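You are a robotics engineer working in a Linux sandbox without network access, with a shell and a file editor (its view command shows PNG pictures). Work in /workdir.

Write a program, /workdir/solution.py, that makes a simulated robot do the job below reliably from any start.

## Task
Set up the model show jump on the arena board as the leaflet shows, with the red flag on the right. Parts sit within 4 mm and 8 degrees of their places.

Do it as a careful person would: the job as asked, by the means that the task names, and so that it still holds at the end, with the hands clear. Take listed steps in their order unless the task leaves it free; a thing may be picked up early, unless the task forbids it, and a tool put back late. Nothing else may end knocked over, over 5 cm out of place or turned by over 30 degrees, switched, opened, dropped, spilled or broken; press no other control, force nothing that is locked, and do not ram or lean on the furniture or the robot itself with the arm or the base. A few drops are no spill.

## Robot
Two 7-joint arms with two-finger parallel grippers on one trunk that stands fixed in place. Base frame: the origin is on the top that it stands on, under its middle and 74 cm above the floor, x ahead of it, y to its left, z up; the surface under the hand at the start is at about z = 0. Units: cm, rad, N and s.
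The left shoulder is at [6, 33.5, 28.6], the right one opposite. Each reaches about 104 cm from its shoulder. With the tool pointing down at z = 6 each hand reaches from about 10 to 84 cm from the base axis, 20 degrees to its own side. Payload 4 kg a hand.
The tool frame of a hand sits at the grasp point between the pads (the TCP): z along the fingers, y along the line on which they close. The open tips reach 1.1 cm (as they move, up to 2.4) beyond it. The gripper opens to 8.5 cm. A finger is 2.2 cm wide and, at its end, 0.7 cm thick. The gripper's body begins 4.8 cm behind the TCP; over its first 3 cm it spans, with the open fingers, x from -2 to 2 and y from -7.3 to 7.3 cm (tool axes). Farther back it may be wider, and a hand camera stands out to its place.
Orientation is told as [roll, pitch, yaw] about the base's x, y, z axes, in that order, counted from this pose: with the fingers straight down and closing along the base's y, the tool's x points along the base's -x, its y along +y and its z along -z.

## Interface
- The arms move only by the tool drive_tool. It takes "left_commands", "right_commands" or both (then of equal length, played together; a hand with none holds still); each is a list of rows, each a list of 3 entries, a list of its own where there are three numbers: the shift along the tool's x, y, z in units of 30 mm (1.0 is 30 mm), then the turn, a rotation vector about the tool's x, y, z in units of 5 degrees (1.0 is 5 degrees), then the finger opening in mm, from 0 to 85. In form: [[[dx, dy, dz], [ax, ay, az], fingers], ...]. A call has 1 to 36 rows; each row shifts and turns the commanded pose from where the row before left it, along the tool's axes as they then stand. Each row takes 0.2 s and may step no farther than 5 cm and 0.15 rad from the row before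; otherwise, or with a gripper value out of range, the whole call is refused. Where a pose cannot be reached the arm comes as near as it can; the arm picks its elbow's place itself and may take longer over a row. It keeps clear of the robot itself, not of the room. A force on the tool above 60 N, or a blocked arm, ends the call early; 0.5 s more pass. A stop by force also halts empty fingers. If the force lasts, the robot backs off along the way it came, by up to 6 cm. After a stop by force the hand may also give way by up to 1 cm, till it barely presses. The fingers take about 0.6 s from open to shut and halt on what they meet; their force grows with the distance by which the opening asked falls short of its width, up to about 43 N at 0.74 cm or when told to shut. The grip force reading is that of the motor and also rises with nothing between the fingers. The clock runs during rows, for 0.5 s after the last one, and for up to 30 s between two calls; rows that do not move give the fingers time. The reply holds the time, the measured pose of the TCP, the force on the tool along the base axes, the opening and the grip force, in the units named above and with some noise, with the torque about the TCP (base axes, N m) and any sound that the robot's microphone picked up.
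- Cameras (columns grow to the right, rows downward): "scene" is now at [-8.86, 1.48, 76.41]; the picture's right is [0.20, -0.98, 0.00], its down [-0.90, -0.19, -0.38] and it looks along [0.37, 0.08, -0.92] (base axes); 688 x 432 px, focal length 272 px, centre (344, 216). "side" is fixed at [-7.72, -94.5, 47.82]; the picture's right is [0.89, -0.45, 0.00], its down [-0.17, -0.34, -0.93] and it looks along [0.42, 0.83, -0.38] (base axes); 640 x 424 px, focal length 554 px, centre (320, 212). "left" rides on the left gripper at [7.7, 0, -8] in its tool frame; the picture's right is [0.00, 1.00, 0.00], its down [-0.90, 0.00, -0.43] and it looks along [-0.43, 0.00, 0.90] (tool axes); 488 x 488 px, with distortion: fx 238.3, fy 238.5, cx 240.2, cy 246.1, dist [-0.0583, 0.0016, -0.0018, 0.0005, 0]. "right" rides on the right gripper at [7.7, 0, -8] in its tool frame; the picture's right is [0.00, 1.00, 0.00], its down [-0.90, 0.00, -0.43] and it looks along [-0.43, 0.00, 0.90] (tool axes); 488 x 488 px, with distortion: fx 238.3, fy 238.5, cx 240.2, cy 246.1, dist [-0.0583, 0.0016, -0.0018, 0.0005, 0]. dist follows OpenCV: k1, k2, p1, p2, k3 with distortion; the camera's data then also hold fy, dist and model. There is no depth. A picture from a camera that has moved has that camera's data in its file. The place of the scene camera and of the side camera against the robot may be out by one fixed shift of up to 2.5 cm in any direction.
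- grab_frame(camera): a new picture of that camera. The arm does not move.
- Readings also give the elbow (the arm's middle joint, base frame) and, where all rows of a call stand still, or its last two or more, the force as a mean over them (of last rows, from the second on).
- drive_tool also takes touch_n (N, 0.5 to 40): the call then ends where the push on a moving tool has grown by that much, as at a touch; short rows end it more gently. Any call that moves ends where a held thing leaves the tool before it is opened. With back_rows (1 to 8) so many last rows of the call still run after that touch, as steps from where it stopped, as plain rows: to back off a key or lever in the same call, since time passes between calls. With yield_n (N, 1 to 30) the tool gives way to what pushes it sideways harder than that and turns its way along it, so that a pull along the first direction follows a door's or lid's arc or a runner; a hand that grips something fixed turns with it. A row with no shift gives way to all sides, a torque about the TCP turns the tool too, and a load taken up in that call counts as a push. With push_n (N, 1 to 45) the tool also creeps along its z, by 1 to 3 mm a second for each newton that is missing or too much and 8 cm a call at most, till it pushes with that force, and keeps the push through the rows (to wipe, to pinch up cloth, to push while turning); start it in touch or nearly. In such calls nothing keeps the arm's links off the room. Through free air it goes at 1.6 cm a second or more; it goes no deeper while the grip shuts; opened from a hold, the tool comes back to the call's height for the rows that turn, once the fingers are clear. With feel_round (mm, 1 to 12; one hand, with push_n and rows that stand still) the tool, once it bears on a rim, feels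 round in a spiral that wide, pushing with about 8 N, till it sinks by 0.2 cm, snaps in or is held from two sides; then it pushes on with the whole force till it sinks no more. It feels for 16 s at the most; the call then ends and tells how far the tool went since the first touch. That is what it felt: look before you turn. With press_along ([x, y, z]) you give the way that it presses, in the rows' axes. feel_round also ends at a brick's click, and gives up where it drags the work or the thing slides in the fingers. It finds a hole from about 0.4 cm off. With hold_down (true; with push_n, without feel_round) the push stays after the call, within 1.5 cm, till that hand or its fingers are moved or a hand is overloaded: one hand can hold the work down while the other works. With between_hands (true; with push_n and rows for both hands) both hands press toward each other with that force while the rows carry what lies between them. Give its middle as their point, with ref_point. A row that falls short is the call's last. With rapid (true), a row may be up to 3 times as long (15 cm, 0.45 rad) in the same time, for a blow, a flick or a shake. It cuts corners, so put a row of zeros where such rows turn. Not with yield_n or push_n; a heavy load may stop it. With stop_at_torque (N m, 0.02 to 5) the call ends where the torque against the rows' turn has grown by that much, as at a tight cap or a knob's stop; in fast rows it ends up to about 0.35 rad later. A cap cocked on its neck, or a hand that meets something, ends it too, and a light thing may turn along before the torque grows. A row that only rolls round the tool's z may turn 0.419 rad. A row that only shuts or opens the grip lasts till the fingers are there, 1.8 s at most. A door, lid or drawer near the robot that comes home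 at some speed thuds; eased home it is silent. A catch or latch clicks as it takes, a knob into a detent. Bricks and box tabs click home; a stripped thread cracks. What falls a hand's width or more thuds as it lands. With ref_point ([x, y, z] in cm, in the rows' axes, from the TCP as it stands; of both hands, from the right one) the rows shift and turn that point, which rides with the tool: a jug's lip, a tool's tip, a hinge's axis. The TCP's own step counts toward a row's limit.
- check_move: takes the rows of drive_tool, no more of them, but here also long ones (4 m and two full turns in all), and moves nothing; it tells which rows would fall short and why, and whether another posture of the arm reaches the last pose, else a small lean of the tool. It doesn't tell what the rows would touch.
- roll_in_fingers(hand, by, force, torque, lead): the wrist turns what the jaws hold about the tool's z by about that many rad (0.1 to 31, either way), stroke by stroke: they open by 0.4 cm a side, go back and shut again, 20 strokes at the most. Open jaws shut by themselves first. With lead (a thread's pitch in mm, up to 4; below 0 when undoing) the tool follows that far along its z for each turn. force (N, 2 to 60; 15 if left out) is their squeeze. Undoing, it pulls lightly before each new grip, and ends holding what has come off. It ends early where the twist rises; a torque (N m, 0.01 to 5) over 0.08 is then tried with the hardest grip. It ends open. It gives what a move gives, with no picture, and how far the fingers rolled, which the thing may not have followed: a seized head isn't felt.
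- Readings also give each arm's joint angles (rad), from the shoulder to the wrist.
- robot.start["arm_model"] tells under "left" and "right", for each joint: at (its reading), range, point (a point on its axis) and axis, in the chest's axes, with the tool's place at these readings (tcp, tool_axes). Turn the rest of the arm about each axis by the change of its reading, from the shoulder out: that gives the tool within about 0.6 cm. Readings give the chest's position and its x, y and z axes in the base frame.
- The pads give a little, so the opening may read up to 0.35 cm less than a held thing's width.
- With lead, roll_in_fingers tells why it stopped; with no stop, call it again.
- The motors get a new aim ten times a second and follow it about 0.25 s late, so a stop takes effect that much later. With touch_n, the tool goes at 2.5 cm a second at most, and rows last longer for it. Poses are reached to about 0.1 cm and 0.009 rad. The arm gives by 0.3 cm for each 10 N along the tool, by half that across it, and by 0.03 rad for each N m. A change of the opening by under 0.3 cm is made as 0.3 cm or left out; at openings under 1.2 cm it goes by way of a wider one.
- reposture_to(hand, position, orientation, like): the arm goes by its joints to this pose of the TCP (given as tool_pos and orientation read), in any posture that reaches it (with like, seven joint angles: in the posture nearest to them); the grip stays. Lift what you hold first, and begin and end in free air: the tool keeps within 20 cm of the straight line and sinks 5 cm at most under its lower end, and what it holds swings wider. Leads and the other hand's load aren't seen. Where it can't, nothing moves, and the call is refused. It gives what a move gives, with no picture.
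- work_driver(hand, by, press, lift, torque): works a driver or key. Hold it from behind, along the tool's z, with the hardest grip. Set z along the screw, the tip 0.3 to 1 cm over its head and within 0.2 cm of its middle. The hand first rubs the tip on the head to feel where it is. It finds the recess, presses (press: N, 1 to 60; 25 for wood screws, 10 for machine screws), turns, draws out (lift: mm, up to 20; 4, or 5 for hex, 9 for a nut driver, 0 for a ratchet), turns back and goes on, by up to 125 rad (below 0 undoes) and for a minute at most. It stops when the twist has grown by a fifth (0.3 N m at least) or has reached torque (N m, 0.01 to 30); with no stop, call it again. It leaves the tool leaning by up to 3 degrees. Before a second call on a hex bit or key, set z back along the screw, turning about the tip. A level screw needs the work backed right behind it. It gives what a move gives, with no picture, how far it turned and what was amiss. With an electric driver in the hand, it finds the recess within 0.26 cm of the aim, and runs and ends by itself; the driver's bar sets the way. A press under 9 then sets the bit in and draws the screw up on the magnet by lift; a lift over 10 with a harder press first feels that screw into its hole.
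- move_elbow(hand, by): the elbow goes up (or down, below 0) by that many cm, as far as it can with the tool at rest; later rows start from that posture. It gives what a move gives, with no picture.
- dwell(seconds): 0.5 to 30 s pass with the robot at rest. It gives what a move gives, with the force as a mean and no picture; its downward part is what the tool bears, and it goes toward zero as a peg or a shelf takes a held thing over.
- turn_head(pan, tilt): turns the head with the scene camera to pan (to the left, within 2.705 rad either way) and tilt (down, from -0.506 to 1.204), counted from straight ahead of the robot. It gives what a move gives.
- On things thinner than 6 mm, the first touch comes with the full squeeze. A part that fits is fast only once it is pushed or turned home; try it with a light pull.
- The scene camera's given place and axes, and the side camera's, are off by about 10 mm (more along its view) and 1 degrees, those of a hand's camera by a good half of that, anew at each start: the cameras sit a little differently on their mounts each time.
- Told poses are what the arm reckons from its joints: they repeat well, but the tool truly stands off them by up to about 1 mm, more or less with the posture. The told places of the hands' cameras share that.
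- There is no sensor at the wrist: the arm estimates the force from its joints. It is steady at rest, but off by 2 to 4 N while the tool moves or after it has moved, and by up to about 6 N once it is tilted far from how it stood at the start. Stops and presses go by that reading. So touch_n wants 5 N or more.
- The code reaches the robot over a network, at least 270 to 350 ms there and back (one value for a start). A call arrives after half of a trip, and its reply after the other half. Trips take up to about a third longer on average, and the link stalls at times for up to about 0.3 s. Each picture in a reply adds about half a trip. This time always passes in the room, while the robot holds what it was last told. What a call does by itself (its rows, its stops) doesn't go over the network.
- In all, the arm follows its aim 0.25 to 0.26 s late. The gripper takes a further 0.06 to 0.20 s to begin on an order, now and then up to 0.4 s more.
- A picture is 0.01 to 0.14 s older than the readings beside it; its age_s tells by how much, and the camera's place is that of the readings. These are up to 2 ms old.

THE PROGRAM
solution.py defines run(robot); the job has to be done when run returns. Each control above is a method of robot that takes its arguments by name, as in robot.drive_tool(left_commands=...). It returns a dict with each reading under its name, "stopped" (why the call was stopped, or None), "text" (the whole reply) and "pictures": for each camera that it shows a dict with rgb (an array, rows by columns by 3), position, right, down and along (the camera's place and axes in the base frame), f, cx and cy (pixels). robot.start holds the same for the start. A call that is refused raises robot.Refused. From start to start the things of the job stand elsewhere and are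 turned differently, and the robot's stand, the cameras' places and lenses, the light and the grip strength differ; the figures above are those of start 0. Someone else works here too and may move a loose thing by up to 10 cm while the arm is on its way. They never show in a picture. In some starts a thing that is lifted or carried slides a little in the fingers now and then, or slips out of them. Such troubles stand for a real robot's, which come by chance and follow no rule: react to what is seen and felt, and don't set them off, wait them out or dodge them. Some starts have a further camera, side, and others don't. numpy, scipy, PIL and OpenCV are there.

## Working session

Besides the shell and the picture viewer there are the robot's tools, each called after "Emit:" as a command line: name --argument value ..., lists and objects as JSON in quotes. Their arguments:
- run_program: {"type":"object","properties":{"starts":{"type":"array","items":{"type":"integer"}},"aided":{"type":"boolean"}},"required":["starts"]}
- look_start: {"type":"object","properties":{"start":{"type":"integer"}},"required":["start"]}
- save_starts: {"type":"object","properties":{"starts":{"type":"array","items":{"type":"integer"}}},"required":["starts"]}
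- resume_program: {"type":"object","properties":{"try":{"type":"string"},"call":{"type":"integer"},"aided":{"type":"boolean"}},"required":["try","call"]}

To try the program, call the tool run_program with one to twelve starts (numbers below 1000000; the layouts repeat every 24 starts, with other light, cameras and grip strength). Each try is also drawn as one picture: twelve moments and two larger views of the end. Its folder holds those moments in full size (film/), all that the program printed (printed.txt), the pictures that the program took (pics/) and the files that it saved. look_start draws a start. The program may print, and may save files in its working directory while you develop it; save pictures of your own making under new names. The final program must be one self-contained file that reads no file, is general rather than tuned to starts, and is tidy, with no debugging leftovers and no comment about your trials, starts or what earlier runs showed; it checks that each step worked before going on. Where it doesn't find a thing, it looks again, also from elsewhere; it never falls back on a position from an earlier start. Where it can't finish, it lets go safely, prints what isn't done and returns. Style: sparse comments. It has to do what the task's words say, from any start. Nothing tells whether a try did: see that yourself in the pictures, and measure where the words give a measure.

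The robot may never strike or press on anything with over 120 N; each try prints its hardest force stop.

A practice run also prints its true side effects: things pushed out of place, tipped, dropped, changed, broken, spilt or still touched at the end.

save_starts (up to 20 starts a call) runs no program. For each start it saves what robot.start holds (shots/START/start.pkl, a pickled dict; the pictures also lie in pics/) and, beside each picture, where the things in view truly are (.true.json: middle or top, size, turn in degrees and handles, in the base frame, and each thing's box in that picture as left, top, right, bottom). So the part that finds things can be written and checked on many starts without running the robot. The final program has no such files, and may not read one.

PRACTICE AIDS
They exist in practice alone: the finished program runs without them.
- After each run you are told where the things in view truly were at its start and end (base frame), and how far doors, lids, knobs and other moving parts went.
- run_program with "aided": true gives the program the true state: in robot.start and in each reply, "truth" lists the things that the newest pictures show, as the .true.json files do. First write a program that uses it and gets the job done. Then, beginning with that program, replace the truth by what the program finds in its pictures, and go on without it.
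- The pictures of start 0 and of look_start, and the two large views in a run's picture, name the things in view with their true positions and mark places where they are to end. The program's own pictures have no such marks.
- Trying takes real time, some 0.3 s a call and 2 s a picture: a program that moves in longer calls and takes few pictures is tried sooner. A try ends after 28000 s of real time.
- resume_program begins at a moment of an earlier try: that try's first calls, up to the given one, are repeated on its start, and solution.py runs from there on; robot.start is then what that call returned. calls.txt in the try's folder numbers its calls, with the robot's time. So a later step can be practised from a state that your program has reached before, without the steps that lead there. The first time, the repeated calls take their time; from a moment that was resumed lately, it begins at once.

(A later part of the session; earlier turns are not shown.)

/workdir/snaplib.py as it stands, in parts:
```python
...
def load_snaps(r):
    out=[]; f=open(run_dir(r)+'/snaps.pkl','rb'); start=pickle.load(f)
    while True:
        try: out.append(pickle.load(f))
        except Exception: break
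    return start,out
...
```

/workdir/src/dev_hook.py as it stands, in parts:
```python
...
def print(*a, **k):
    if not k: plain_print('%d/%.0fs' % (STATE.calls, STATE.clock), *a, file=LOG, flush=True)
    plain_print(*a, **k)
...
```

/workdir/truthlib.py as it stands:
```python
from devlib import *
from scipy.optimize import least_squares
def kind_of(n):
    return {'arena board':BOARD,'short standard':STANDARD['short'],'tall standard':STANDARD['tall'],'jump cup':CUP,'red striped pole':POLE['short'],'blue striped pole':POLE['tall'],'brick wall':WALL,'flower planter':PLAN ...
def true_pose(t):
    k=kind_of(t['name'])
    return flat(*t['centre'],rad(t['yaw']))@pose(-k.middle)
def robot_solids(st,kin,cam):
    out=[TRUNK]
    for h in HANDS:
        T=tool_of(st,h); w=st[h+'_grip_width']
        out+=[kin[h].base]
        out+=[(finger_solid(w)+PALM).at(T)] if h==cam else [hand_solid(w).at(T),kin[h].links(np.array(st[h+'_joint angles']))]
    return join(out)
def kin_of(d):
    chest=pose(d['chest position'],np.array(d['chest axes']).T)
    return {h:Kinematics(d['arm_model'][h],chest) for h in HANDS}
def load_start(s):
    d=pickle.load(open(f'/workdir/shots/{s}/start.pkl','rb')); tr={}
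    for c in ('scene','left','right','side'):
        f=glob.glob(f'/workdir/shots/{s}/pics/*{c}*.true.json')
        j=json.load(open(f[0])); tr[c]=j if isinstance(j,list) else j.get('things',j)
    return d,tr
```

```bash
cd /workdir && export OMP_NUM_THREADS=1 && cat h6.py snaplib.py devlib.py h7.py && grep -v "drive\|repos" runs/018_start26/log.txt | sed -n '/^8[0-9]\//,/^13[0-9]\//p' | cut -c1-260 | head -90
```

```text
from snaplib import *
# usage: h6.py run idx... -> raw crops round the fingers (no overlay) 
d=sys.argv[1]; d=int(d) if d.isdigit() else d; idx=[int(a) for a in sys.argv[2:]]
start,S=load_snaps(d)
ims=[]
for i in idx:
    job,arm,v=restore(start,S[i])
    c=v.project(place(arm.tool,(0,0,2.5)))
    im=overlay(v,[],centre=c,half=110,size=400)
    cv2.putText(im,'%d call %d'%(i,S[i]['call']),(4,14),0,.5,(0,0,255))
    ims.append(im)
sheet(ims,4)
from truthlib import *
KINDS={k.name:k for k in KIT}
def run_dir(r): return sorted(glob.glob('/workdir/runs/%03d_*'%r))[0] if isinstance(r,int) else r
def load_snaps(r):
    out=[]; f=open(run_dir(r)+'/snaps.pkl','rb'); start=pickle.load(f)
    while True:
        try: out.append(pickle.load(f))
        except Exception: break
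    return start,out
class Stub:
    class Refused(Exception): pass
    def __init__(s,start,sn): s.start=start; s.sn=sn
    def grab_frame(s,camera):
        pic=dict(s.sn['pic']); pic['rgb']=cv2.imdecode(pic['rgb'],-1); return {'pictures':{camera:pic}}
def restore(start,sn,mounts=None):
    job=Job(Stub(start,sn)); w=job.world
    w.board,w.house,w.leaflet,w.unseen=sn['board'],sn['house'],sn['leaflet'],sn['unseen']; w.stands=[Solid(*s) for s in sn['stands']]
    w.loose=[Thing(KINDS[k],T,e) for k,T,e,d in sn['loose']]
    for t,l in zip(w.loose,sn['loose']): t.doubt=l[3]
    for s in w.slots: s.filled=s.name in sn['filled']
    w.fallen={KINDS[k] for k in sn['fallen']}; job.scene_mount=(mounts or sn)['scene_mount']; job.margin=sn['margin']
    for a in job.arms:
        d=sn['arms'][a.name]
        for k in ('tool','aim','q','width','opening','mount','hold'): setattr(a,k,d[k])
        if mounts: a.mount=mounts['arms'][a.name]['mount']
        a.load=d['load'] and Thing(KINDS[d['load']],np.eye(4),0)
        if w.house is not None: job.choose_rest(a)
        if sn['busy']==a.name: job.busy=a
    arm=None if sn['cam']=='scene' else job.arms[sn['cam']=='right']
    return job,arm,job.look(arm)
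def truth_of(sn):
    return [(kind_of(t['name']),true_pose(t),t) for t in sn['truth'] or [] if kind_of(t['name']) and 'centre' in t]
def maps_im(v):
    pal=np.array([(0,0,255),(0,200,0),(255,0,0),(255,255,255),(0,0,0),(90,160,190),(60,120,170)],float)
    c=v.colours[...,:7]; im=(c@pal)/np.maximum(c.sum(2,keepdims=True),1)
    im[~v.clear]=im[~v.clear]*0.5+np.array([100,0,100])*0.5
    return im.astype(np.uint8)
def rgb_im(v): return v.rgb[...,::-1].astype(np.uint8).copy()
def fitsize(im,w,h):
    k=min(w/im.shape[1],h/im.shape[0]); r=cv2.resize(im,None,fx=k,fy=k,interpolation=cv2.INTER_AREA if k<1 else cv2.INTER_CUBIC)[:h,:w]
    o=np.zeros((h,w,3),np.uint8); o[:r.shape[0],:r.shape[1]]=r; return o
def draw(im,v,items,col=(255,255,0)):
    for k,T in items:
        for u in shown_edges(v,k.shape,inv(v.T)@T,None)[1]: im[int(round(u[1])),int(round(u[0]))]=col
    return im
import pickle,time,glob,json,sys
for _f in sorted(glob.glob('/workdir/src/[0-9]*.py')): exec(compile(open(_f).read(),_f,'exec'))
np.set_printoptions(precision=3,suppress=True,linewidth=160)
def tool_of(st,h): return pose(st[h+'_tool_pos'],Rotation.from_euler('xyz',st[h+'_orientation']).as_matrix()@DOWN)
def overlay(view,items,centre=None,half=None,size=600,gamma=1.0,flip=True,blocks=None):
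    """items: (shape,T,colour)"""
    pts=[shown_edges(view,s,inv(view.T)@T,None if blocks is None else blocks.at(inv(view.T)))[1] for s,T,c in items]
    allp=np.vstack(pts) if pts else np.zeros((0,2))
    if centre is None: centre=(allp.min(0)+allp.max(0))/2 if len(allp) else view.size/2
    if half is None: half=np.ptp(allp,axis=0).max()/2+12 if len(allp) else 200
    k=size/(2*half); s=-1 if flip else 1
    A=np.array([[s*k,0,size/2-s*k*centre[0]],[0,s*k,size/2-s*k*centre[1]]])
    im=cv2.warpAffine((255*(view.rgb[...,::-1]/255)**gamma).astype(np.uint8),A,(size,size),flags=cv2.INTER_CUBIC)
    for p,(sh,T,c) in zip(pts,items):
        for u in p@A[:,:2].T+A[:,2]: cv2.circle(im,(int(u[0]*16),int(u[1]*16)),16,c,-1,cv2.LINE_AA,4)
    return im
def sheet(ims,n,name='v/a.png'):
    ims=list(ims)
    while len(ims)%n: ims.append(ims[0]*0)
    cv2.imwrite('/workdir/'+name,np.vstack([np.hstack(ims[i:i+n]) for i in range(0,len(ims),n)]))
def rectify(view,T,a,b,k,ticks=1.0,gamma=1.0):
    """plane z=0 of T; a,b spans of x,y; y up"""
    xs=np.arange(a[0],a[1],1/k); ys=np.arange(b[1],b[0],-1/k)
    A,B=np.meshgrid(xs,ys)
    uv=view.project(place(T,np.stack([A,B,0*A],-1))).astype(np.float32)
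    im=cv2.remap((255*(view.rgb[...,::-1]/255)**gamma).astype(np.uint8),uv[...,0],uv[...,1],cv2.INTER_CUBIC)
    for x in np.arange(np.ceil(a[0]/ticks),a[1]/ticks)*ticks:
        c=int(round((x-a[0])*k)); 
        if c<im.shape[1]: im[::4,c]=(255,0,255); cv2.putText(im,'%g'%x,(c,10),0,.35,(255,0,0))
    for y in np.arange(np.ceil(b[0]/ticks),b[1]/ticks)*ticks:
        c=int(round((b[1]-y)*k)); 
        if c<im.shape[0]: im[c,::4]=(255,0,255); cv2.putText(im,'%g'%y,(0,c),0,.35,(255,0,0))
    return im
def plan_view(items,size=500,k=3.0,c=(25,0)):
    """items: (solid,colour); top view"""
    im=np.full((size,size,3),255,np.uint8); P=lambda p:(int(size/2-k*(p[1]-c[1])),int(size/2-k*(p[0]-c[0])))
    for sol,col in items:
        for cs in sol.corners(): cv2.polylines(im,[cv2.convexHull(np.array([P(p) for p in cs]))],True,col,1)
    im[0]=0; im[:,0]=0
    return im
def job_view(job,extra=(),**kw):
    return plan_view([(job.world.things(),(0,120,0)),(job.world.fixtures(0),(128,128,128))]+[(a.body(),(255,0,0)) for a in job.arms]+[(s,(0,0,255)) for s in extra],**kw)
from snaplib import *
d=sys.argv[1]; d=int(d) if d.isdigit() else d; i0=int(sys.argv[2]); idx=[int(a) for a in sys.argv[3:]]
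start,S=load_snaps(d)
job,arm,v=restore(start,S[i0]); hold=S[i0+1]['arms'][arm.name]['hold']; k=KINDS[S[i0+1]['arms'][arm.name]['load']]
L=likeness(v,k,arm.tool@hold,gripper(arm))
c=v.project(place(arm.tool,(0,0,1.5)))
ims=[overlay(v,[(L,arm.tool@hold,(0,255,255))],centre=c,half=110,size=500),overlay(v,[(k.shape,arm.tool@hold,(0,255,255))],centre=c,half=110,size=500,blocks=gripper(arm))]
for i in idx:
    job,arm,v=restore(start,S[i]); arm.hold=hold; arm.load.likeness=L
    blocks=gripper(arm)+job.world.things()
    h,s=see_load(v,arm,job.world.things()); h0,s0=fit_hold(v,arm,hold,[L,k.shape],blocks)
    print(i,'sweep %.2f'%s,(h-hold)[:3,3].round(2),np.degrees(rotvec(h[:3,:3]@hold[:3,:3].T)).round(1),'stay %.2f'%s0,(h0-hold)[:3,3].round(2),np.degrees(rotvec(h0[:3,:3]@hold[:3,:3].T)).round(1))
    ims.append(overlay(v,[(L,arm.tool@h,(0,255,255))],centre=c,half=110,size=500))
sheet(ims[:3],3)
81/251s PIC 33 right <module>>fit_in>sight_slot
81/251s see_load ('score 0.81', 'moved', [0.01, 0.0, 0.01], [-0.0, -0.0, 0.0]) (0.2s)
81/251s see_board [29.86 24.14 -0.01] y-40.5 t0.0 (0.1s)
81/251s sight_slot ('[30.06 16.71  3.92] y49.4 t0.5', 'off', [-0.1, -0.1, 0.03]) (0.3s)
81/251s standing_off above 0.05 beside 0.15 (0.0s)
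85/257s PIC 34 right _run_code><module>>fit_in
85/257s see_board [29.86 24.15 -0.05] y-40.6 t0.1 (0.1s)
85/257s see_slot ('the right planter', True) (0.0s)
85/257s choose ('planter', '[ 25.98 -30.51   0.01] y110.9 t0.0', 'right', 'w', 6.0, '[ 26.32 -30.38   3.01] y20.9 t12.0', 'the left planter', 'cost 2.6') (0.2s)
87/262s PIC 35 right _run_code><module>>approach
87/262s observe ('lack', [], [('white flag', '[ 27.44 -17.45  -0.03] y-178.0 t0.0', 0.14, 1.0), ('planter', '[ 25.9  -30.4   -0.02] y112.1 t0.0', 0.13, 1.0)]) (0.5s)
87/262s choose ('planter', '[ 25.9  -30.4   -0.02] y112.1 t0.0', 'right', 'w', 6.0, '[ 26.23 -30.26   2.97] y22.1 t12.0', 'the left planter', 'cost 1.9') (0.1s)
91/271s PIC 36 right <module>>take>study
91/271s grip fit 0.83 moved [-0.05  0.   -0.03] [ 0.  -0.2 -0.1]
91/271s likeness 248 (0.0s)
93/277s Trying again: the planter slipped out of the fingers.
95/279s PIC 37 right search>look_at>look_from
95/279s observe ('lack', [], [('cup', '[26.16 -4.37 -0.09] y19.8 t0.0', 0.18, 1.0), ('cup', '[13.66  1.96 -0.09] y-35.9 t0.0', 0.25, 1.0), ('cup', '[14.39 -7.12  0.  ] y-10.0 t0.0', 0.23, 1.0), ('white flag', '[ 27.46 -17.53  -0.03] y179.0 t0.0', 0.17, 1.0), (
95/279s choose ('planter', '[ 31.13 -26.18  -0.24] y-35.4 t0.3', 'right', 'w', 6.0, '[ 31.12 -26.18   2.44] y54.6 t0.2', 'the left planter', 'cost 1.7') (0.1s)
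97/283s PIC 38 right _run_code><module>>approach
97/283s observe ('lack', [], [('cup', '[26.14 -4.34 -0.08] y20.3 t0.1', 0.28, 0.94), ('white flag', '[ 27.43 -17.46  -0.05] y-178.8 t0.0', 0.11, 1.0), ('planter', '[ 31.15 -26.08  -0.11] y-35.4 t0.6', 0.11, 0.7)]) (0.5s)
97/283s choose ('planter', '[ 31.15 -26.08  -0.11] y-35.4 t0.6', 'right', 'w', 6.0, '[ 31.15 -26.1    2.57] y54.6 t0.1', 'the left planter', 'cost 0.9') (0.1s)
101/292s PIC 39 right <module>>take>study
101/292s grip fit 0.79 moved [-0.03 -0.02 -0.01] [ 0.   0.1 -0. ]
101/292s likeness 251 (0.0s)
104/302s PIC 40 right <module>>fit_in>sight_slot
104/302s see_load ('score 0.86', 'moved', [-0.05, 0.01, 0.1], [-0.0, 0.1, 0.0]) (0.2s)
104/302s see_board [29.87 24.18 -0.04] y-40.4 t0.1 (0.1s)
104/302s sight_slot ('[22.55 23.28  3.99] y49.6 t1.1', 'off', [-0.04, 0.03, 3.47]) (0.3s)
106/304s PIC 41 right fit_in>poise>sight_slot
106/304s see_load ('score 0.85', 'moved', [0.04, 0.01, -0.06], [0.1, 0.3, -0.0]) (0.2s)
106/304s see_board [29.87 24.17 -0.02] y-40.4 t0.1 (0.1s)
106/304s sight_slot ('[22.53 23.27  3.95] y49.6 t1.5', 'off', [-0.03, -0.03, 1.36]) (0.3s)
108/309s PIC 42 right <module>>fit_in>sight_slot
108/309s see_load ('score 0.86', 'moved', [0.01, -0.01, -0.0], [0.0, 0.2, 0.0]) (0.2s)
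108/309s see_board [29.9 24.2 -0. ] y-40.4 t0.1 (0.1s)
108/309s sight_slot ('[22.57 23.28  3.96] y49.6 t1.6', 'off', [-0.05, 0.07, 0.39]) (0.3s)
108/309s standing_off above 0.41 beside 0.09 (0.0s)
110/311s PIC 43 right fit_in>poise>sight_slot
110/311s see_load ('score 0.84', 'moved', [-0.02, 0.01, 0.03], [0.0, 0.0, 0.0]) (0.2s)
110/311s see_board [29.89 24.18 -0.01] y-40.3 t0.2 (0.1s)
110/311s sight_slot ('[22.56 23.29  3.99] y49.7 t1.6', 'off', [0.06, -0.02, 1.38]) (0.3s)
112/315s PIC 44 right <module>>fit_in>sight_slot
112/315s see_load ('score 0.85', 'moved', [0.01, -0.02, -0.01], [-0.0, 0.1, 0.0]) (0.2s)
112/315s see_board [29.87 24.19 -0.02] y-40.4 t0.1 (0.1s)
112/315s sight_slot ('[22.55 23.29  3.96] y49.7 t1.7', 'off', [-0.02, -0.01, 0.41]) (0.3s)
112/315s standing_off above 0.42 beside 0.02 (0.0s)
114/333s PIC 45 right <module>>fit_in>sight_slot
114/333s see_load ('score 0.84', 'moved', [-0.04, 0.0, -0.04], [0.1, 0.5, -0.1]) (0.2s)
114/333s see_board [29.83 24.26 -0.01] y-40.4 t0.0 (0.1s)
114/333s sight_slot ('[22.55 23.41  3.92] y49.5 t2.1', 'off', [-0.1, -0.03, 0.14]) (0.2s)
114/333s standing_off above 0.16 beside 0.10 (0.0s)
118/339s PIC 46 right _run_code><module>>fit_in
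118/339s see_board [29.81 24.24 -0.02] y-40.5 t0.1 (0.1s)
118/339s see_slot ('the left planter', True) (0.0s)
118/339s choose ('short standard', '[49.67 26.19  0.48] y125.3 t0.2', 'left', 'w', 1.4, '[49.69 26.15 12.09] y35.3 t0.2', 'the right short standard', 'cost 0.7') (0.2s)
121/351s PIC 47 left _run_code><module>>approach
121/351s observe ('lack', [], [('short standard', '[49.72 26.01  0.45] y123.9 t0.2', 0.13, 1.0), ('blue pole', '[48.55 43.82  1.76] y21.7 t0.0', 0.19, 1.0), ('red pole', '[46.68 48.48  1.72] y21.8 t0.0', 0.24, 1.0), ('short standard', '[58.88 32.52  0.51] y-14
121/351s choose ('short standard', '[49.72 26.01  0.45] y123.9 t0.2', 'left', 'w', 1.4, '[49.74 25.98 12.07] y33.9 t0.2', 'the right short standard', 'cost -0.6') (0.2s)
125/362s PIC 48 left <module>>take>study
128/371s PIC 49 left <module>>fit_in>sight_slot
128/371s see_load ('score 0.96', 'moved', [0.03, -0.05, -0.08], [0.1, 0.1, -0.0]) (0.3s)
128/371s see_board [29.86 24.23 -0.  ] y-40.5 t0.1 (0.1s)
128/371s sight_slot ('[40.19 15.56 12.03] y-130.6 t0.2', 'off', [-0.18, -0.02, 4.18]) (0.4s)
130/374s PIC 50 left fit_in>poise>sight_slot
```

```bash
cd /workdir && export OMP_NUM_THREADS=1 && python h6.py runs/018_start26 35 36 37 38 39 40 45 46 && ls runs/018_start26 && tail -30 runs/018_start26/printed.txt | cut -c1-250
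```

```text
calls.txt
film
film.png
log.txt
pics
printed.txt
snaps.pkl
solution.py
Trying again: the planter slipped out of the fingers.
The jump is set up.
sim 953 s, real 1052 s, 124 pictures
```

View /workdir/v/a.png

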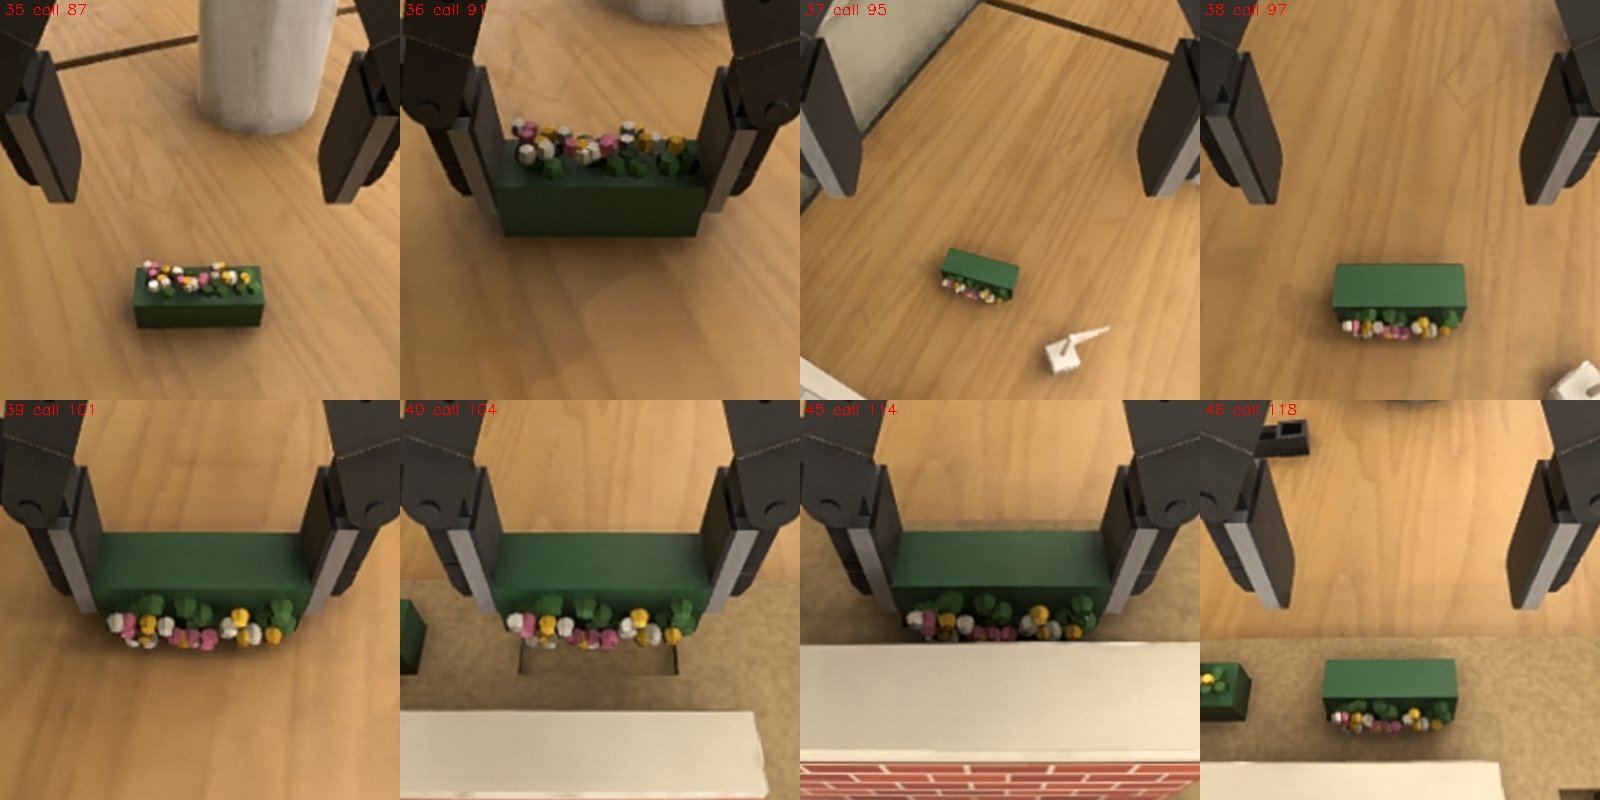

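```bash
cd /workdir && export OMP_NUM_THREADS=1 && cat truthlib.py && python -c "
from snaplib import *
start,S=load_snaps('runs/018_start26')
for i in (35,38,46):
    print([t for t in S[i]['truth'] if 'planter' in t['name']])
" && for d in runs/01[3-9]*; do echo $d; cat $d/printed.txt | cut -c1-150; done
```

```text
from devlib import *
from scipy.optimize import least_squares
def kind_of(n):
    return {'arena board':BOARD,'short standard':STANDARD['short'],'tall standard':STANDARD['tall'],'jump cup':CUP,'red striped pole':POLE['short'],'blue striped pole':POLE['tall'],'brick wall':WALL,'flower planter':PLANTER,'white flag':FLAG[-1],'red flag':FLAG[1]}.get(n)
def true_pose(t):
    k=kind_of(t['name'])
    return flat(*t['centre'],rad(t['yaw']))@pose(-k.middle)
def robot_solids(st,kin,cam):
    out=[TRUNK]
    for h in HANDS:
        T=tool_of(st,h); w=st[h+'_grip_width']
        out+=[kin[h].base]
        out+=[(finger_solid(w)+PALM).at(T)] if h==cam else [hand_solid(w).at(T),kin[h].links(np.array(st[h+'_joint angles']))]
    return join(out)
def kin_of(d):
    chest=pose(d['chest position'],np.array(d['chest axes']).T)
    return {h:Kinematics(d['arm_model'][h],chest) for h in HANDS}
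def load_start(s):
    d=pickle.load(open(f'/workdir/shots/{s}/start.pkl','rb')); tr={}
    for c in ('scene','left','right','side'):
        f=glob.glob(f'/workdir/shots/{s}/pics/*{c}*.true.json')
        j=json.load(open(f[0])); tr[c]=j if isinstance(j,list) else j.get('things',j)
    return d,tr
[{'name': 'flower planter', 'centre': [26.0, -30.3, 1.6], 'size': [6.0, 2.2, 3.1], 'yaw': 112.0, 'tilt': 0, 'foot_top_z': [0.0, 3.1]}, {'name': 'flower planter', 'centre': [30.1, 16.6, 2.9], 'size': [6.0, 2.2, 3.1], 'yaw': 139.0, 'tilt': 0, 'foot_top_z': [1.3, 4.4]}]
[{'name': 'flower planter', 'centre': [31.4, -25.7, 1.1], 'size': [6.0, 2.2, 3.1], 'yaw': 145.0, 'tilt': 90, 'foot_top_z': [0.0, 2.2]}, {'name': 'flower planter', 'centre': [30.1, 16.6, 2.9], 'size': [6.0, 2.2, 3.1], 'yaw': 139.0, 'tilt': 0, 'foot_top_z': [1.3, 4.4]}]
[{'name': 'flower planter', 'centre': [22.6, 23.6, 2.6], 'size': [6.0, 2.2, 3.1], 'yaw': 139.0, 'tilt': 82, 'foot_top_z': [1.3, 3.9]}, {'name': 'flower planter', 'centre': [30.1, 16.8, 2.9], 'size': [6.0, 2.2, 3.1], 'yaw': 139.0, 'tilt': 0, 'foot_top_z': [1.3, 4.4]}]
runs/013_start16
Trying again: the fingers missed the short standard.
Trying again: the fingers missed the short standard.
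Trying again: the fingers missed the short standard.
Trying again: the fingers missed the short standard.
Trying again: the fingers missed the short standard.
Trying again: the fingers missed the short standard.
The jump is set up.
sim 1052 s, real 916 s, 133 pictures
runs/014_start24
The jump is set up.
sim 789 s, real 778 s, 104 pictures
runs/014_start26
Stopping: the right arm stopped (right hand): the force on the tool passed its limit at 64 N (the readings are from after the stop); the commanded pos
Not done: the wall, the right planter, the left planter, the right short standard, the left short standard, the right tall standard, the left tall sta
sim 99 s, real 95 s, 10 pictures
runs/014_start28
The jump is set up.
sim 901 s, real 889 s, 117 pictures
runs/018_start26
Trying again: the planter slipped out of the fingers.
The jump is set up.
sim 953 s, real 1052 s, 124 pictures
runs/018_start36
Trying again: the fingers missed the planter.
Trying again: the planter wasn't made out in the fingers.
The jump is set up.
sim 886 s, real 964 s, 116 pictures
runs/018_start39
Trying again: the fingers missed the planter.
The jump is set up.
sim 966 s, real 1053 s, 126 pictures
runs/018_start47
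Trying again: the planter wasn't made out in the fingers.
Trying again: the cup wasn't made out in the fingers.
The jump is set up.
sim 880 s, real 1027 s, 123 pictures
```

```bash
cd /workdir && export OMP_NUM_THREADS=1 && for r in "018_start36 5[5-9]\|^6[0-9]\|^7[0-2]" "018_start39 12[5-9]\|^13[0-9]"; do set -- $r; echo == $1; grep "^\($2\)/" runs/$1/log.txt | cut -c1-330; done
```

```text
== 018_start36
55/160s     repos r travel>reposture 0 [33.8  -5.28 13.94] y-45.5 t24.5 err [0.06 0.06 0.03] 0.30 w 3.05 F [-0.9, 0.1, -0.1] q [ 0.   0.4 -0.6  2.2 -0.4  0.5 -1. ]  
56/163s     repos r travel>reposture 0 [36.51 -2.91 13.62] y-4.9 t22.5 err [0.09 0.05 0.06] 0.25 w 3.05 F [-1.1, 0.9, -0.3] q [ 0.2  0.5 -0.5  2.  -0.3  0.6 -0.4]  
57/166s     repos r travel>reposture 0 [39.1  -0.94 12.9 ] y34.6 t19.9 err [ 0.1  -0.02  0.02] 0.40 w 3.05 F [-1.2, 1.3, -0.1] q [ 0.3  0.6 -0.4  1.9 -0.2  0.7  0.2]  
58/169s     repos r travel>reposture 0 [41.55  0.91 12.07] y76.9 t15.7 err [ 0.05  0.02 -0.  ] 0.25 w 3.05 F [-1.2, -0.4, 0.8] q [ 0.4  0.6 -0.3  1.7 -0.2  0.8  0.8]  
59/172s     repos r travel>reposture 0 [43.97  2.67 11.42] y119.8 t10.1 err [0.09 0.06 0.04] 0.18 w 3.0 F [0.0, 0.5, 0.3] q [ 0.6  0.7 -0.2  1.6 -0.1  0.9  1.5]  
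60/174s     repos r travel>reposture 0 [46.17  4.44 11.06] y161.6 t3.5 err [ 0.07  0.03 -0.01] 0.16 w 3.05 F [-0.7, -0.4, -0.2] q [ 0.7  0.7 -0.1  1.4 -0.   1.   2.1]  
61/176s     repos r travel>reposture 0 [47.19  5.4  11.16] y-177.5 t0.2 err [ 0.07 -0.    0.02] 0.17 w 3.05 F [-0.6, 0.2, 0.0] q [ 0.7  0.8 -0.   1.3  0.   1.   2.4]  
62/176s PIC 18 right _run_code><module>>approach
62/176s observe ('lack', [], [('planter', '[47.16  5.35 -0.02] y92.0 t0.0', 0.11, 1.0), ('cup', '[43.07 -2.76 -0.01] y10.4 t0.0', 0.12, 1.0), ('cup', '[ 47.37 -14.95  -0.03] y-2.3 t0.0', 0.24, 1.0), ('short standard', '[49.68 21.49  0.58] y7.6 t0.1', 0.26, 1.0)]) (0.8s)
62/176s choose ('planter', '[47.16  5.35 -0.02] y92.0 t0.0', 'right', 'w', 6.0, '[47.15  5.35  2.66] y-178.0 t0.0', 'the left planter', 'cost -0.4') (0.6s)
63/180s     drive r <module>>take 3 [47.19  5.39 11.13] y-178.0 t0.2 err [ 0.04  0.04 -0.03] 0.17 w 7.55 F [-1.4, 0.4, 0.1] q [ 0.7  0.8 -0.   1.3  0.   1.   2.4]  
64/185s     drive r take>move 19 [47.17  5.35  2.61] y-178.0 t0.2 err [ 0.02 -0.   -0.05] 0.17 w 7.55 F [-0.5, -0.1, 0.4] q [ 0.7  0.9 -0.1  1.4  0.1  0.8  2.4]  
65/187s     drive r take>set_fingers 3 [47.17  5.36  2.64] y-178.0 t0.2 err [ 0.01  0.01 -0.  ] 0.12 w 5.25 F [-0.5, 0.1, 0.3] q [ 0.7  0.9 -0.1  1.4  0.1  0.8  2.4]  
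66/188s     drive r take>set_fingers 3 [47.17  5.35  2.64] y-178.0 t0.2 err [ 0.01 -0.01 -0.  ] 0.08 w 7.55 F [-0.6, 0.2, 0.0] q [ 0.7  0.9 -0.1  1.4  0.1  0.8  2.4]  
67/191s     drive r take>move 3 [47.11  5.33 11.07] y-178.0 t0.2 err [-0.04 -0.02 -0.09] 0.20 w 7.55 F [0.1, -0.2, -0.3] q [ 0.7  0.8 -0.1  1.3  0.   1.   2.4]  
67/191s Trying again: the fingers missed the planter.
67/191s choose ('planter', '[47.16  5.35 -0.02] y92.0 t0.0', 'right', 'w', 6.0, '[47.15  5.35  2.66] y2.0 t0.0', 'the left planter', 'cost 0.6') (0.6s)
68/197s     drive r approach>travel 26 [47.05  5.39 11.04] y1.8 t0.2 err [-0.1   0.04 -0.12] 0.27 w 7.55 F [-0.5, 0.4, 0.0] q [ 1.1  0.9  0.7  1.4 -0.6  1.1 -0.3]  
69/197s PIC 19 right _run_code><module>>approach
69/197s observe ('lack', [], [('cup', '[43.05 -2.76  0.02] y10.4 t0.0', 0.18, 1.0), ('cup', '[ 47.34 -15.02  -0.05] y-2.0 t0.0', 0.22, 1.0), ('planter', '[52.56 -2.6   0.03] y-90.1 t0.0', 0.12, 1.0)]) (0.6s)
69/197s choose ('planter', '[52.56 -2.6   0.03] y-90.1 t0.0', 'right', 'w', 6.0, '[52.56 -2.59  2.72] y179.9 t0.0', 'the right planter', 'cost 0.6') (0.6s)
70/206s     drive r approach>travel 30 [52.45 -2.59 11.12] y179.8 t0.2 err [-0.11  0.   -0.1 ] 0.24 w 7.55 F [-1.1, 0.2, 0.5] q [ 0.6  0.8 -0.   1.4  0.   1.   2.5]  
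71/206s PIC 20 right _run_code><module>>approach
71/206s observe ('lack', [], [('cup', '[43.07 -2.77  0.04] y9.1 t0.0', 0.1, 1.0), ('cup', '[ 47.38 -14.96  -0.08] y-1.9 t0.0', 0.14, 1.0), ('planter', '[52.61 -2.52  0.02] y-90.2 t0.0', 0.12, 1.0)]) (0.5s)
71/206s choose ('planter', '[52.61 -2.52  0.02] y-90.2 t0.0', 'right', 'w', 6.0, '[52.61 -2.52  2.7 ] y179.8 t0.0', 'the right planter', 'cost -0.4') (0.6s)
72/209s     drive r <module>>take 3 [52.52 -2.49 11.12] y179.8 t0.2 err [-0.09  0.03 -0.08] 0.16 w 7.55 F [-1.0, 0.1, -0.1] q [ 0.6  0.8 -0.   1.4  0.   1.   2.5]  
== 018_start39
125/355s     repos l travel>reposture 0 [26.03  7.43 11.58] y-127.0 t5.1 err [ 0.01 -0.01  0.05] 0.29 w 7.48 F [1.0, 1.6, 2.1] q [ 0.5  0.5 -0.5  2.1  0.4  0.8  0.9]  
126/358s     repos l travel>reposture 0 [29.59  3.32 12.1 ] y-166.6 t5.0 err [-0.01 -0.06  0.04] 0.15 w 7.48 F [0.1, 2.5, 0.7] q [ 0.7  0.4 -0.3  2.   0.3  0.7  1.7]  
127/361s     repos l travel>reposture 0 [32.93 -0.34 13.92] y160.1 t11.8 err [-0.   -0.04  0.07] 0.25 w 7.48 F [0.3, 2.1, 0.0] q [ 0.9  0.4 -0.1  2.   0.3  0.6  2.3]  
128/362s     drive l approach>travel 1 [32.94 -0.33 11.24] y160.1 t11.7 err [ 0.01 -0.03 -0.01] 0.29 w 7.48 F [-0.1, 0.8, 1.9] q [ 0.9  0.5 -0.1  2.   0.3  0.5  2.3]  
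129/362s PIC 38 left _run_code><module>>approach
129/362s observe ('lack', [], [('planter', '[35.06 -1.07  0.01] y-109.9 t0.0', 0.13, 1.0), ('white flag', '[18.3  -4.65  0.11] y-35.9 t0.1', 0.12, 0.91), ('cup', '[39.23  3.49 -0.04] y141.0 t0.0', 0.15, 1.0)]) (0.5s)
129/362s choose ('planter', '[35.06 -1.07  0.01] y-109.9 t0.0', 'left', 'w', 6.0, '[34.72 -0.95  3.  ] y160.1 t12.0', 'the left planter', 'cost 1.0') (0.3s)
130/365s     drive l <module>>take 3 [33.06 -0.39 11.37] y160.0 t12.2 err [ 0.   -0.05  0.05] 0.36 w 7.48 F [0.3, 1.0, 0.6] q [ 0.9  0.5 -0.   2.   0.3  0.5  2.2]  
131/370s     drive l take>move 19 [34.77 -0.98  2.96] y160.0 t12.1 err [ 0.05 -0.03 -0.04] 0.31 w 7.48 F [1.3, 1.3, 2.1] q [1.  0.7 0.  2.  0.4 0.3 2.2]  
132/372s     drive l take>set_fingers 3 [34.77 -0.99  2.96] y160.0 t12.2 err [ 0.04 -0.03 -0.03] 0.27 w 5.17 F [1.2, 1.4, 2.1] q [1.  0.7 0.  2.  0.4 0.3 2.2]  
133/373s     drive l take>set_fingers 3 [34.77 -0.99  2.96] y160.0 t12.2 err [ 0.03 -0.02 -0.02] 0.19 w 7.48 F [1.3, 1.3, 1.8] q [1.  0.7 0.  2.  0.4 0.3 2.2]  
134/375s     drive l take>move 3 [33.02 -0.25 11.33] y160.1 t12.0 err [-0.04  0.09  0.01] 0.23 w 7.48 F [1.3, 2.1, 2.1] q [ 0.9  0.4 -0.1  2.   0.3  0.5  2.3]  
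134/375s Trying again: the fingers missed the planter.
134/375s choose ('planter', '[35.06 -1.07  0.01] y-109.9 t0.0', 'right', 'w', 6.0, '[35.06 -1.07  3.04] y-19.9 t0.0', 'the left planter', 'cost 2.1') (0.6s)
135/384s     drive l park>travel 36 [21.11 62.24 42.85] y25.4 t3.6 err [ 0.1   0.14 -0.18] 0.34 w 7.48 F [0.5, 1.2, 0.5] q [-0.2 -0.   0.9  1.5  0.1  1.6  0.6]  
136/387s     drive l park>travel 11 [ 1.5  58.57 49.99] y99.9 t0.2 err [ 0.01 -0.04 -0.01] 0.19 w 7.48 F [1.8, 1.6, 1.4] q [-0.4 -0.2  0.9  1.3  0.2  1.9 -0.3]  
137/390s     drive r approach>travel 12 [34.9  -1.09 11.45] y-19.6 t0.3 err [-0.16 -0.02 -0.09] 0.41 w 7.52 F [0.9, -0.2, -0.5] q [ 0.6  0.6 -0.3  1.8  0.2  0.8 -1.4]  
138/390s PIC 39 right _run_code><module>>approach
138/390s observe ('lack', ['planter'], [('cup', '[39.12  3.5  -0.05] y141.3 t0.0', 0.12, 1.0)]) (0.3s)
139/398s     drive r look_from>travel 27 [27.54  4.52 23.99] y144.6 t0.2 err [-0.02 -0.05 -0.01] 0.29 w 8.53 F [0.1, -1.6, -1.3] q [ 0.4  0.6 -1.1  1.6  0.5  1.3  1. ]  
```

```bash
cd /workdir && export OMP_NUM_THREADS=1 && for r in 018_start36 018_start47; do echo == $r; grep -v "drive\|repos\|observe" runs/$r/log.txt | grep -B16 "made out" | cut -c1-200; done
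```

```text
== 018_start36
92/261s choose ('planter', '[ 8.59 -4.69 -0.04] y52.3 t0.1', 'left', 'w', 6.0, '[ 9.15 -5.12  2.85] y-37.7 t24.0', 'the left planter', 'cost 2.9') (1.0s)
96/281s PIC 29 left _run_code><module>>approach
96/281s choose ('planter', '[ 8.59 -4.55  0.  ] y52.3 t0.1', 'left', 'w', 6.0, '[ 9.14 -4.99  2.89] y-37.7 t24.0', 'the left planter', 'cost 1.5') (0.7s)
100/291s PIC 30 left <module>>take>study
100/291s grip fit 0.82 moved [-0.01 -0.01 -0.05] [ 0.   0.1 -0. ]
100/291s likeness 250 (0.0s)
103/298s PIC 31 left <module>>fit_in>sight_slot
103/298s see_load ('score 0.83', 'moved', [0.0, 0.03, -0.0], [-0.0, 0.0, 0.0]) (0.2s)
103/298s see_board [30.98  2.07 -0.03] y-90.0 t0.1 (0.1s)
103/298s sight_slot ('[26.09  7.09  4.02] y0.0 t23.6', 'off', [-0.06, 0.07, 3.47]) (0.3s)
105/300s PIC 32 left fit_in>poise>sight_slot
105/300s see_load ('score 0.79', 'moved', [0.0, 0.0, -0.0], [-0.0, 0.0, 0.0]) (0.2s)
105/300s see_board [30.97  2.04  0.02] y-90.1 t0.0 (0.0s)
105/300s sight_slot ('[26.09  7.07  4.07] y-0.1 t23.7', 'off', [-0.06, 0.04, 1.28]) (0.2s)
107/305s PIC 33 left <module>>fit_in>sight_slot
107/305s see_load ('score 0.00', 'moved', [0.0, 0.0, 0.0], [0.0, 0.0, 0.0]) (0.0s)
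107/305s Trying again: the planter wasn't made out in the fingers.
== 018_start47
81/219s PIC 28 left <module>>fit_in>sight_slot
81/219s see_load ('score 0.64', 'moved', [-0.01, -0.01, 0.01], [-0.0, 0.0, 0.0]) (0.1s)
81/219s see_board [33.26 14.08  0.02] y-141.1 t0.0 (0.0s)
81/219s sight_slot ('[26.41 14.6   4.18] y-50.9 t24.0', 'off', [0.1, -0.02, 0.58]) (0.2s)
81/219s standing_off above 0.59 beside 0.10 (0.0s)
83/221s PIC 29 left fit_in>poise>sight_slot
83/221s see_load ('score 0.84', 'moved', [-0.01, 0.03, -0.02], [0.0, -0.0, -0.0]) (0.2s)
83/221s see_board [33.19 14.09 -0.02] y-140.9 t0.1 (0.0s)
83/221s sight_slot ('[26.38 14.61  4.13] y-50.8 t24.0', 'off', [0.04, 0.05, 1.39]) (0.2s)
85/225s PIC 30 left <module>>fit_in>sight_slot
85/225s see_load ('score 0.54', 'moved', [0.03, -0.04, 0.02], [0.0, 0.1, 0.0]) (0.1s)
85/225s see_board [33.22 14.11  0.01] y-141.0 t0.0 (0.0s)
85/225s sight_slot ('[26.36 14.63  4.18] y-50.9 t24.1', 'off', [-0.05, -0.05, 0.5]) (0.1s)
85/225s standing_off above 0.51 beside 0.06 (0.0s)
87/243s PIC 31 left <module>>fit_in>sight_slot
87/243s see_load ('score 0.00', 'moved', [0.0, 0.0, 0.0], [0.0, 0.0, 0.0]) (0.0s)
87/243s Trying again: the planter wasn't made out in the fingers.
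--
229/576s choose ('cup', '[ 12.03 -10.13  -0.03] y-109.3 t0.0', 'left', 'w', 4.29, '[ 11.68 -11.12   2.45] y-19.3 t0.0', 'the cup on the left short standard', 'cost 0.5') (0.1s)
231/581s PIC 80 left _run_code><module>>approach
231/581s choose ('cup', '[ 12.03 -10.19  -0.03] y-109.3 t0.1', 'left', 'w', 4.29, '[ 11.68 -11.19   2.45] y-19.3 t0.0', 'the cup on the left short standard', 'cost -0.2') (0.1s)
235/590s PIC 81 left <module>>take>study
235/590s grip fit 0.75 moved [-0.03 -0.01 -0.02] [-0.   0.3 -0. ]
235/590s likeness 168 (0.0s)
238/599s PIC 82 left <module>>fit_in>sight_slot
238/599s see_load ('score 0.81', 'moved', [-0.02, 0.02, -0.01], [-0.0, -0.0, 0.1]) (0.2s)
238/599s see_board [33.48 13.94  0.04] y-141.6 t0.0 (0.1s)
238/599s sight_slot ('[43.26 21.64 10.57] y-51.6 t0.2', 'off', [-0.02, -0.01, 7.46]) (0.3s)
240/602s PIC 83 left fit_in>poise>sight_slot
240/602s see_load ('score 0.82', 'moved', [-0.01, -0.0, 0.03], [-0.0, -0.1, 0.1]) (0.2s)
240/602s see_board [33.46 13.97  0.02] y-141.6 t0.1 (0.1s)
240/602s sight_slot ('[43.24 21.66 10.57] y-51.5 t0.1', 'off', [0.05, -0.06, 5.54]) (0.3s)
242/609s PIC 84 left <module>>fit_in>sight_slot
242/609s see_load ('score 0.38', 'moved', [-0.0, 0.01, -0.02], [-0.0, -0.2, -0.0]) (0.1s)
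242/609s Trying again: the cup wasn't made out in the fingers.
```

```bash
cd /workdir && export OMP_NUM_THREADS=1 && python h6.py runs/018_start36 30 31 32 33 && cp v/a.png v/b.png && python h6.py runs/018_start47 29 30 31 31 81 82 83 84 && python -c "
import cv2,numpy as np
cv2.imwrite('v/a.png',np.vstack([cv2.imread('v/b.png'),cv2.imread('v/a.png')]))"
```

```text
(no output)
```

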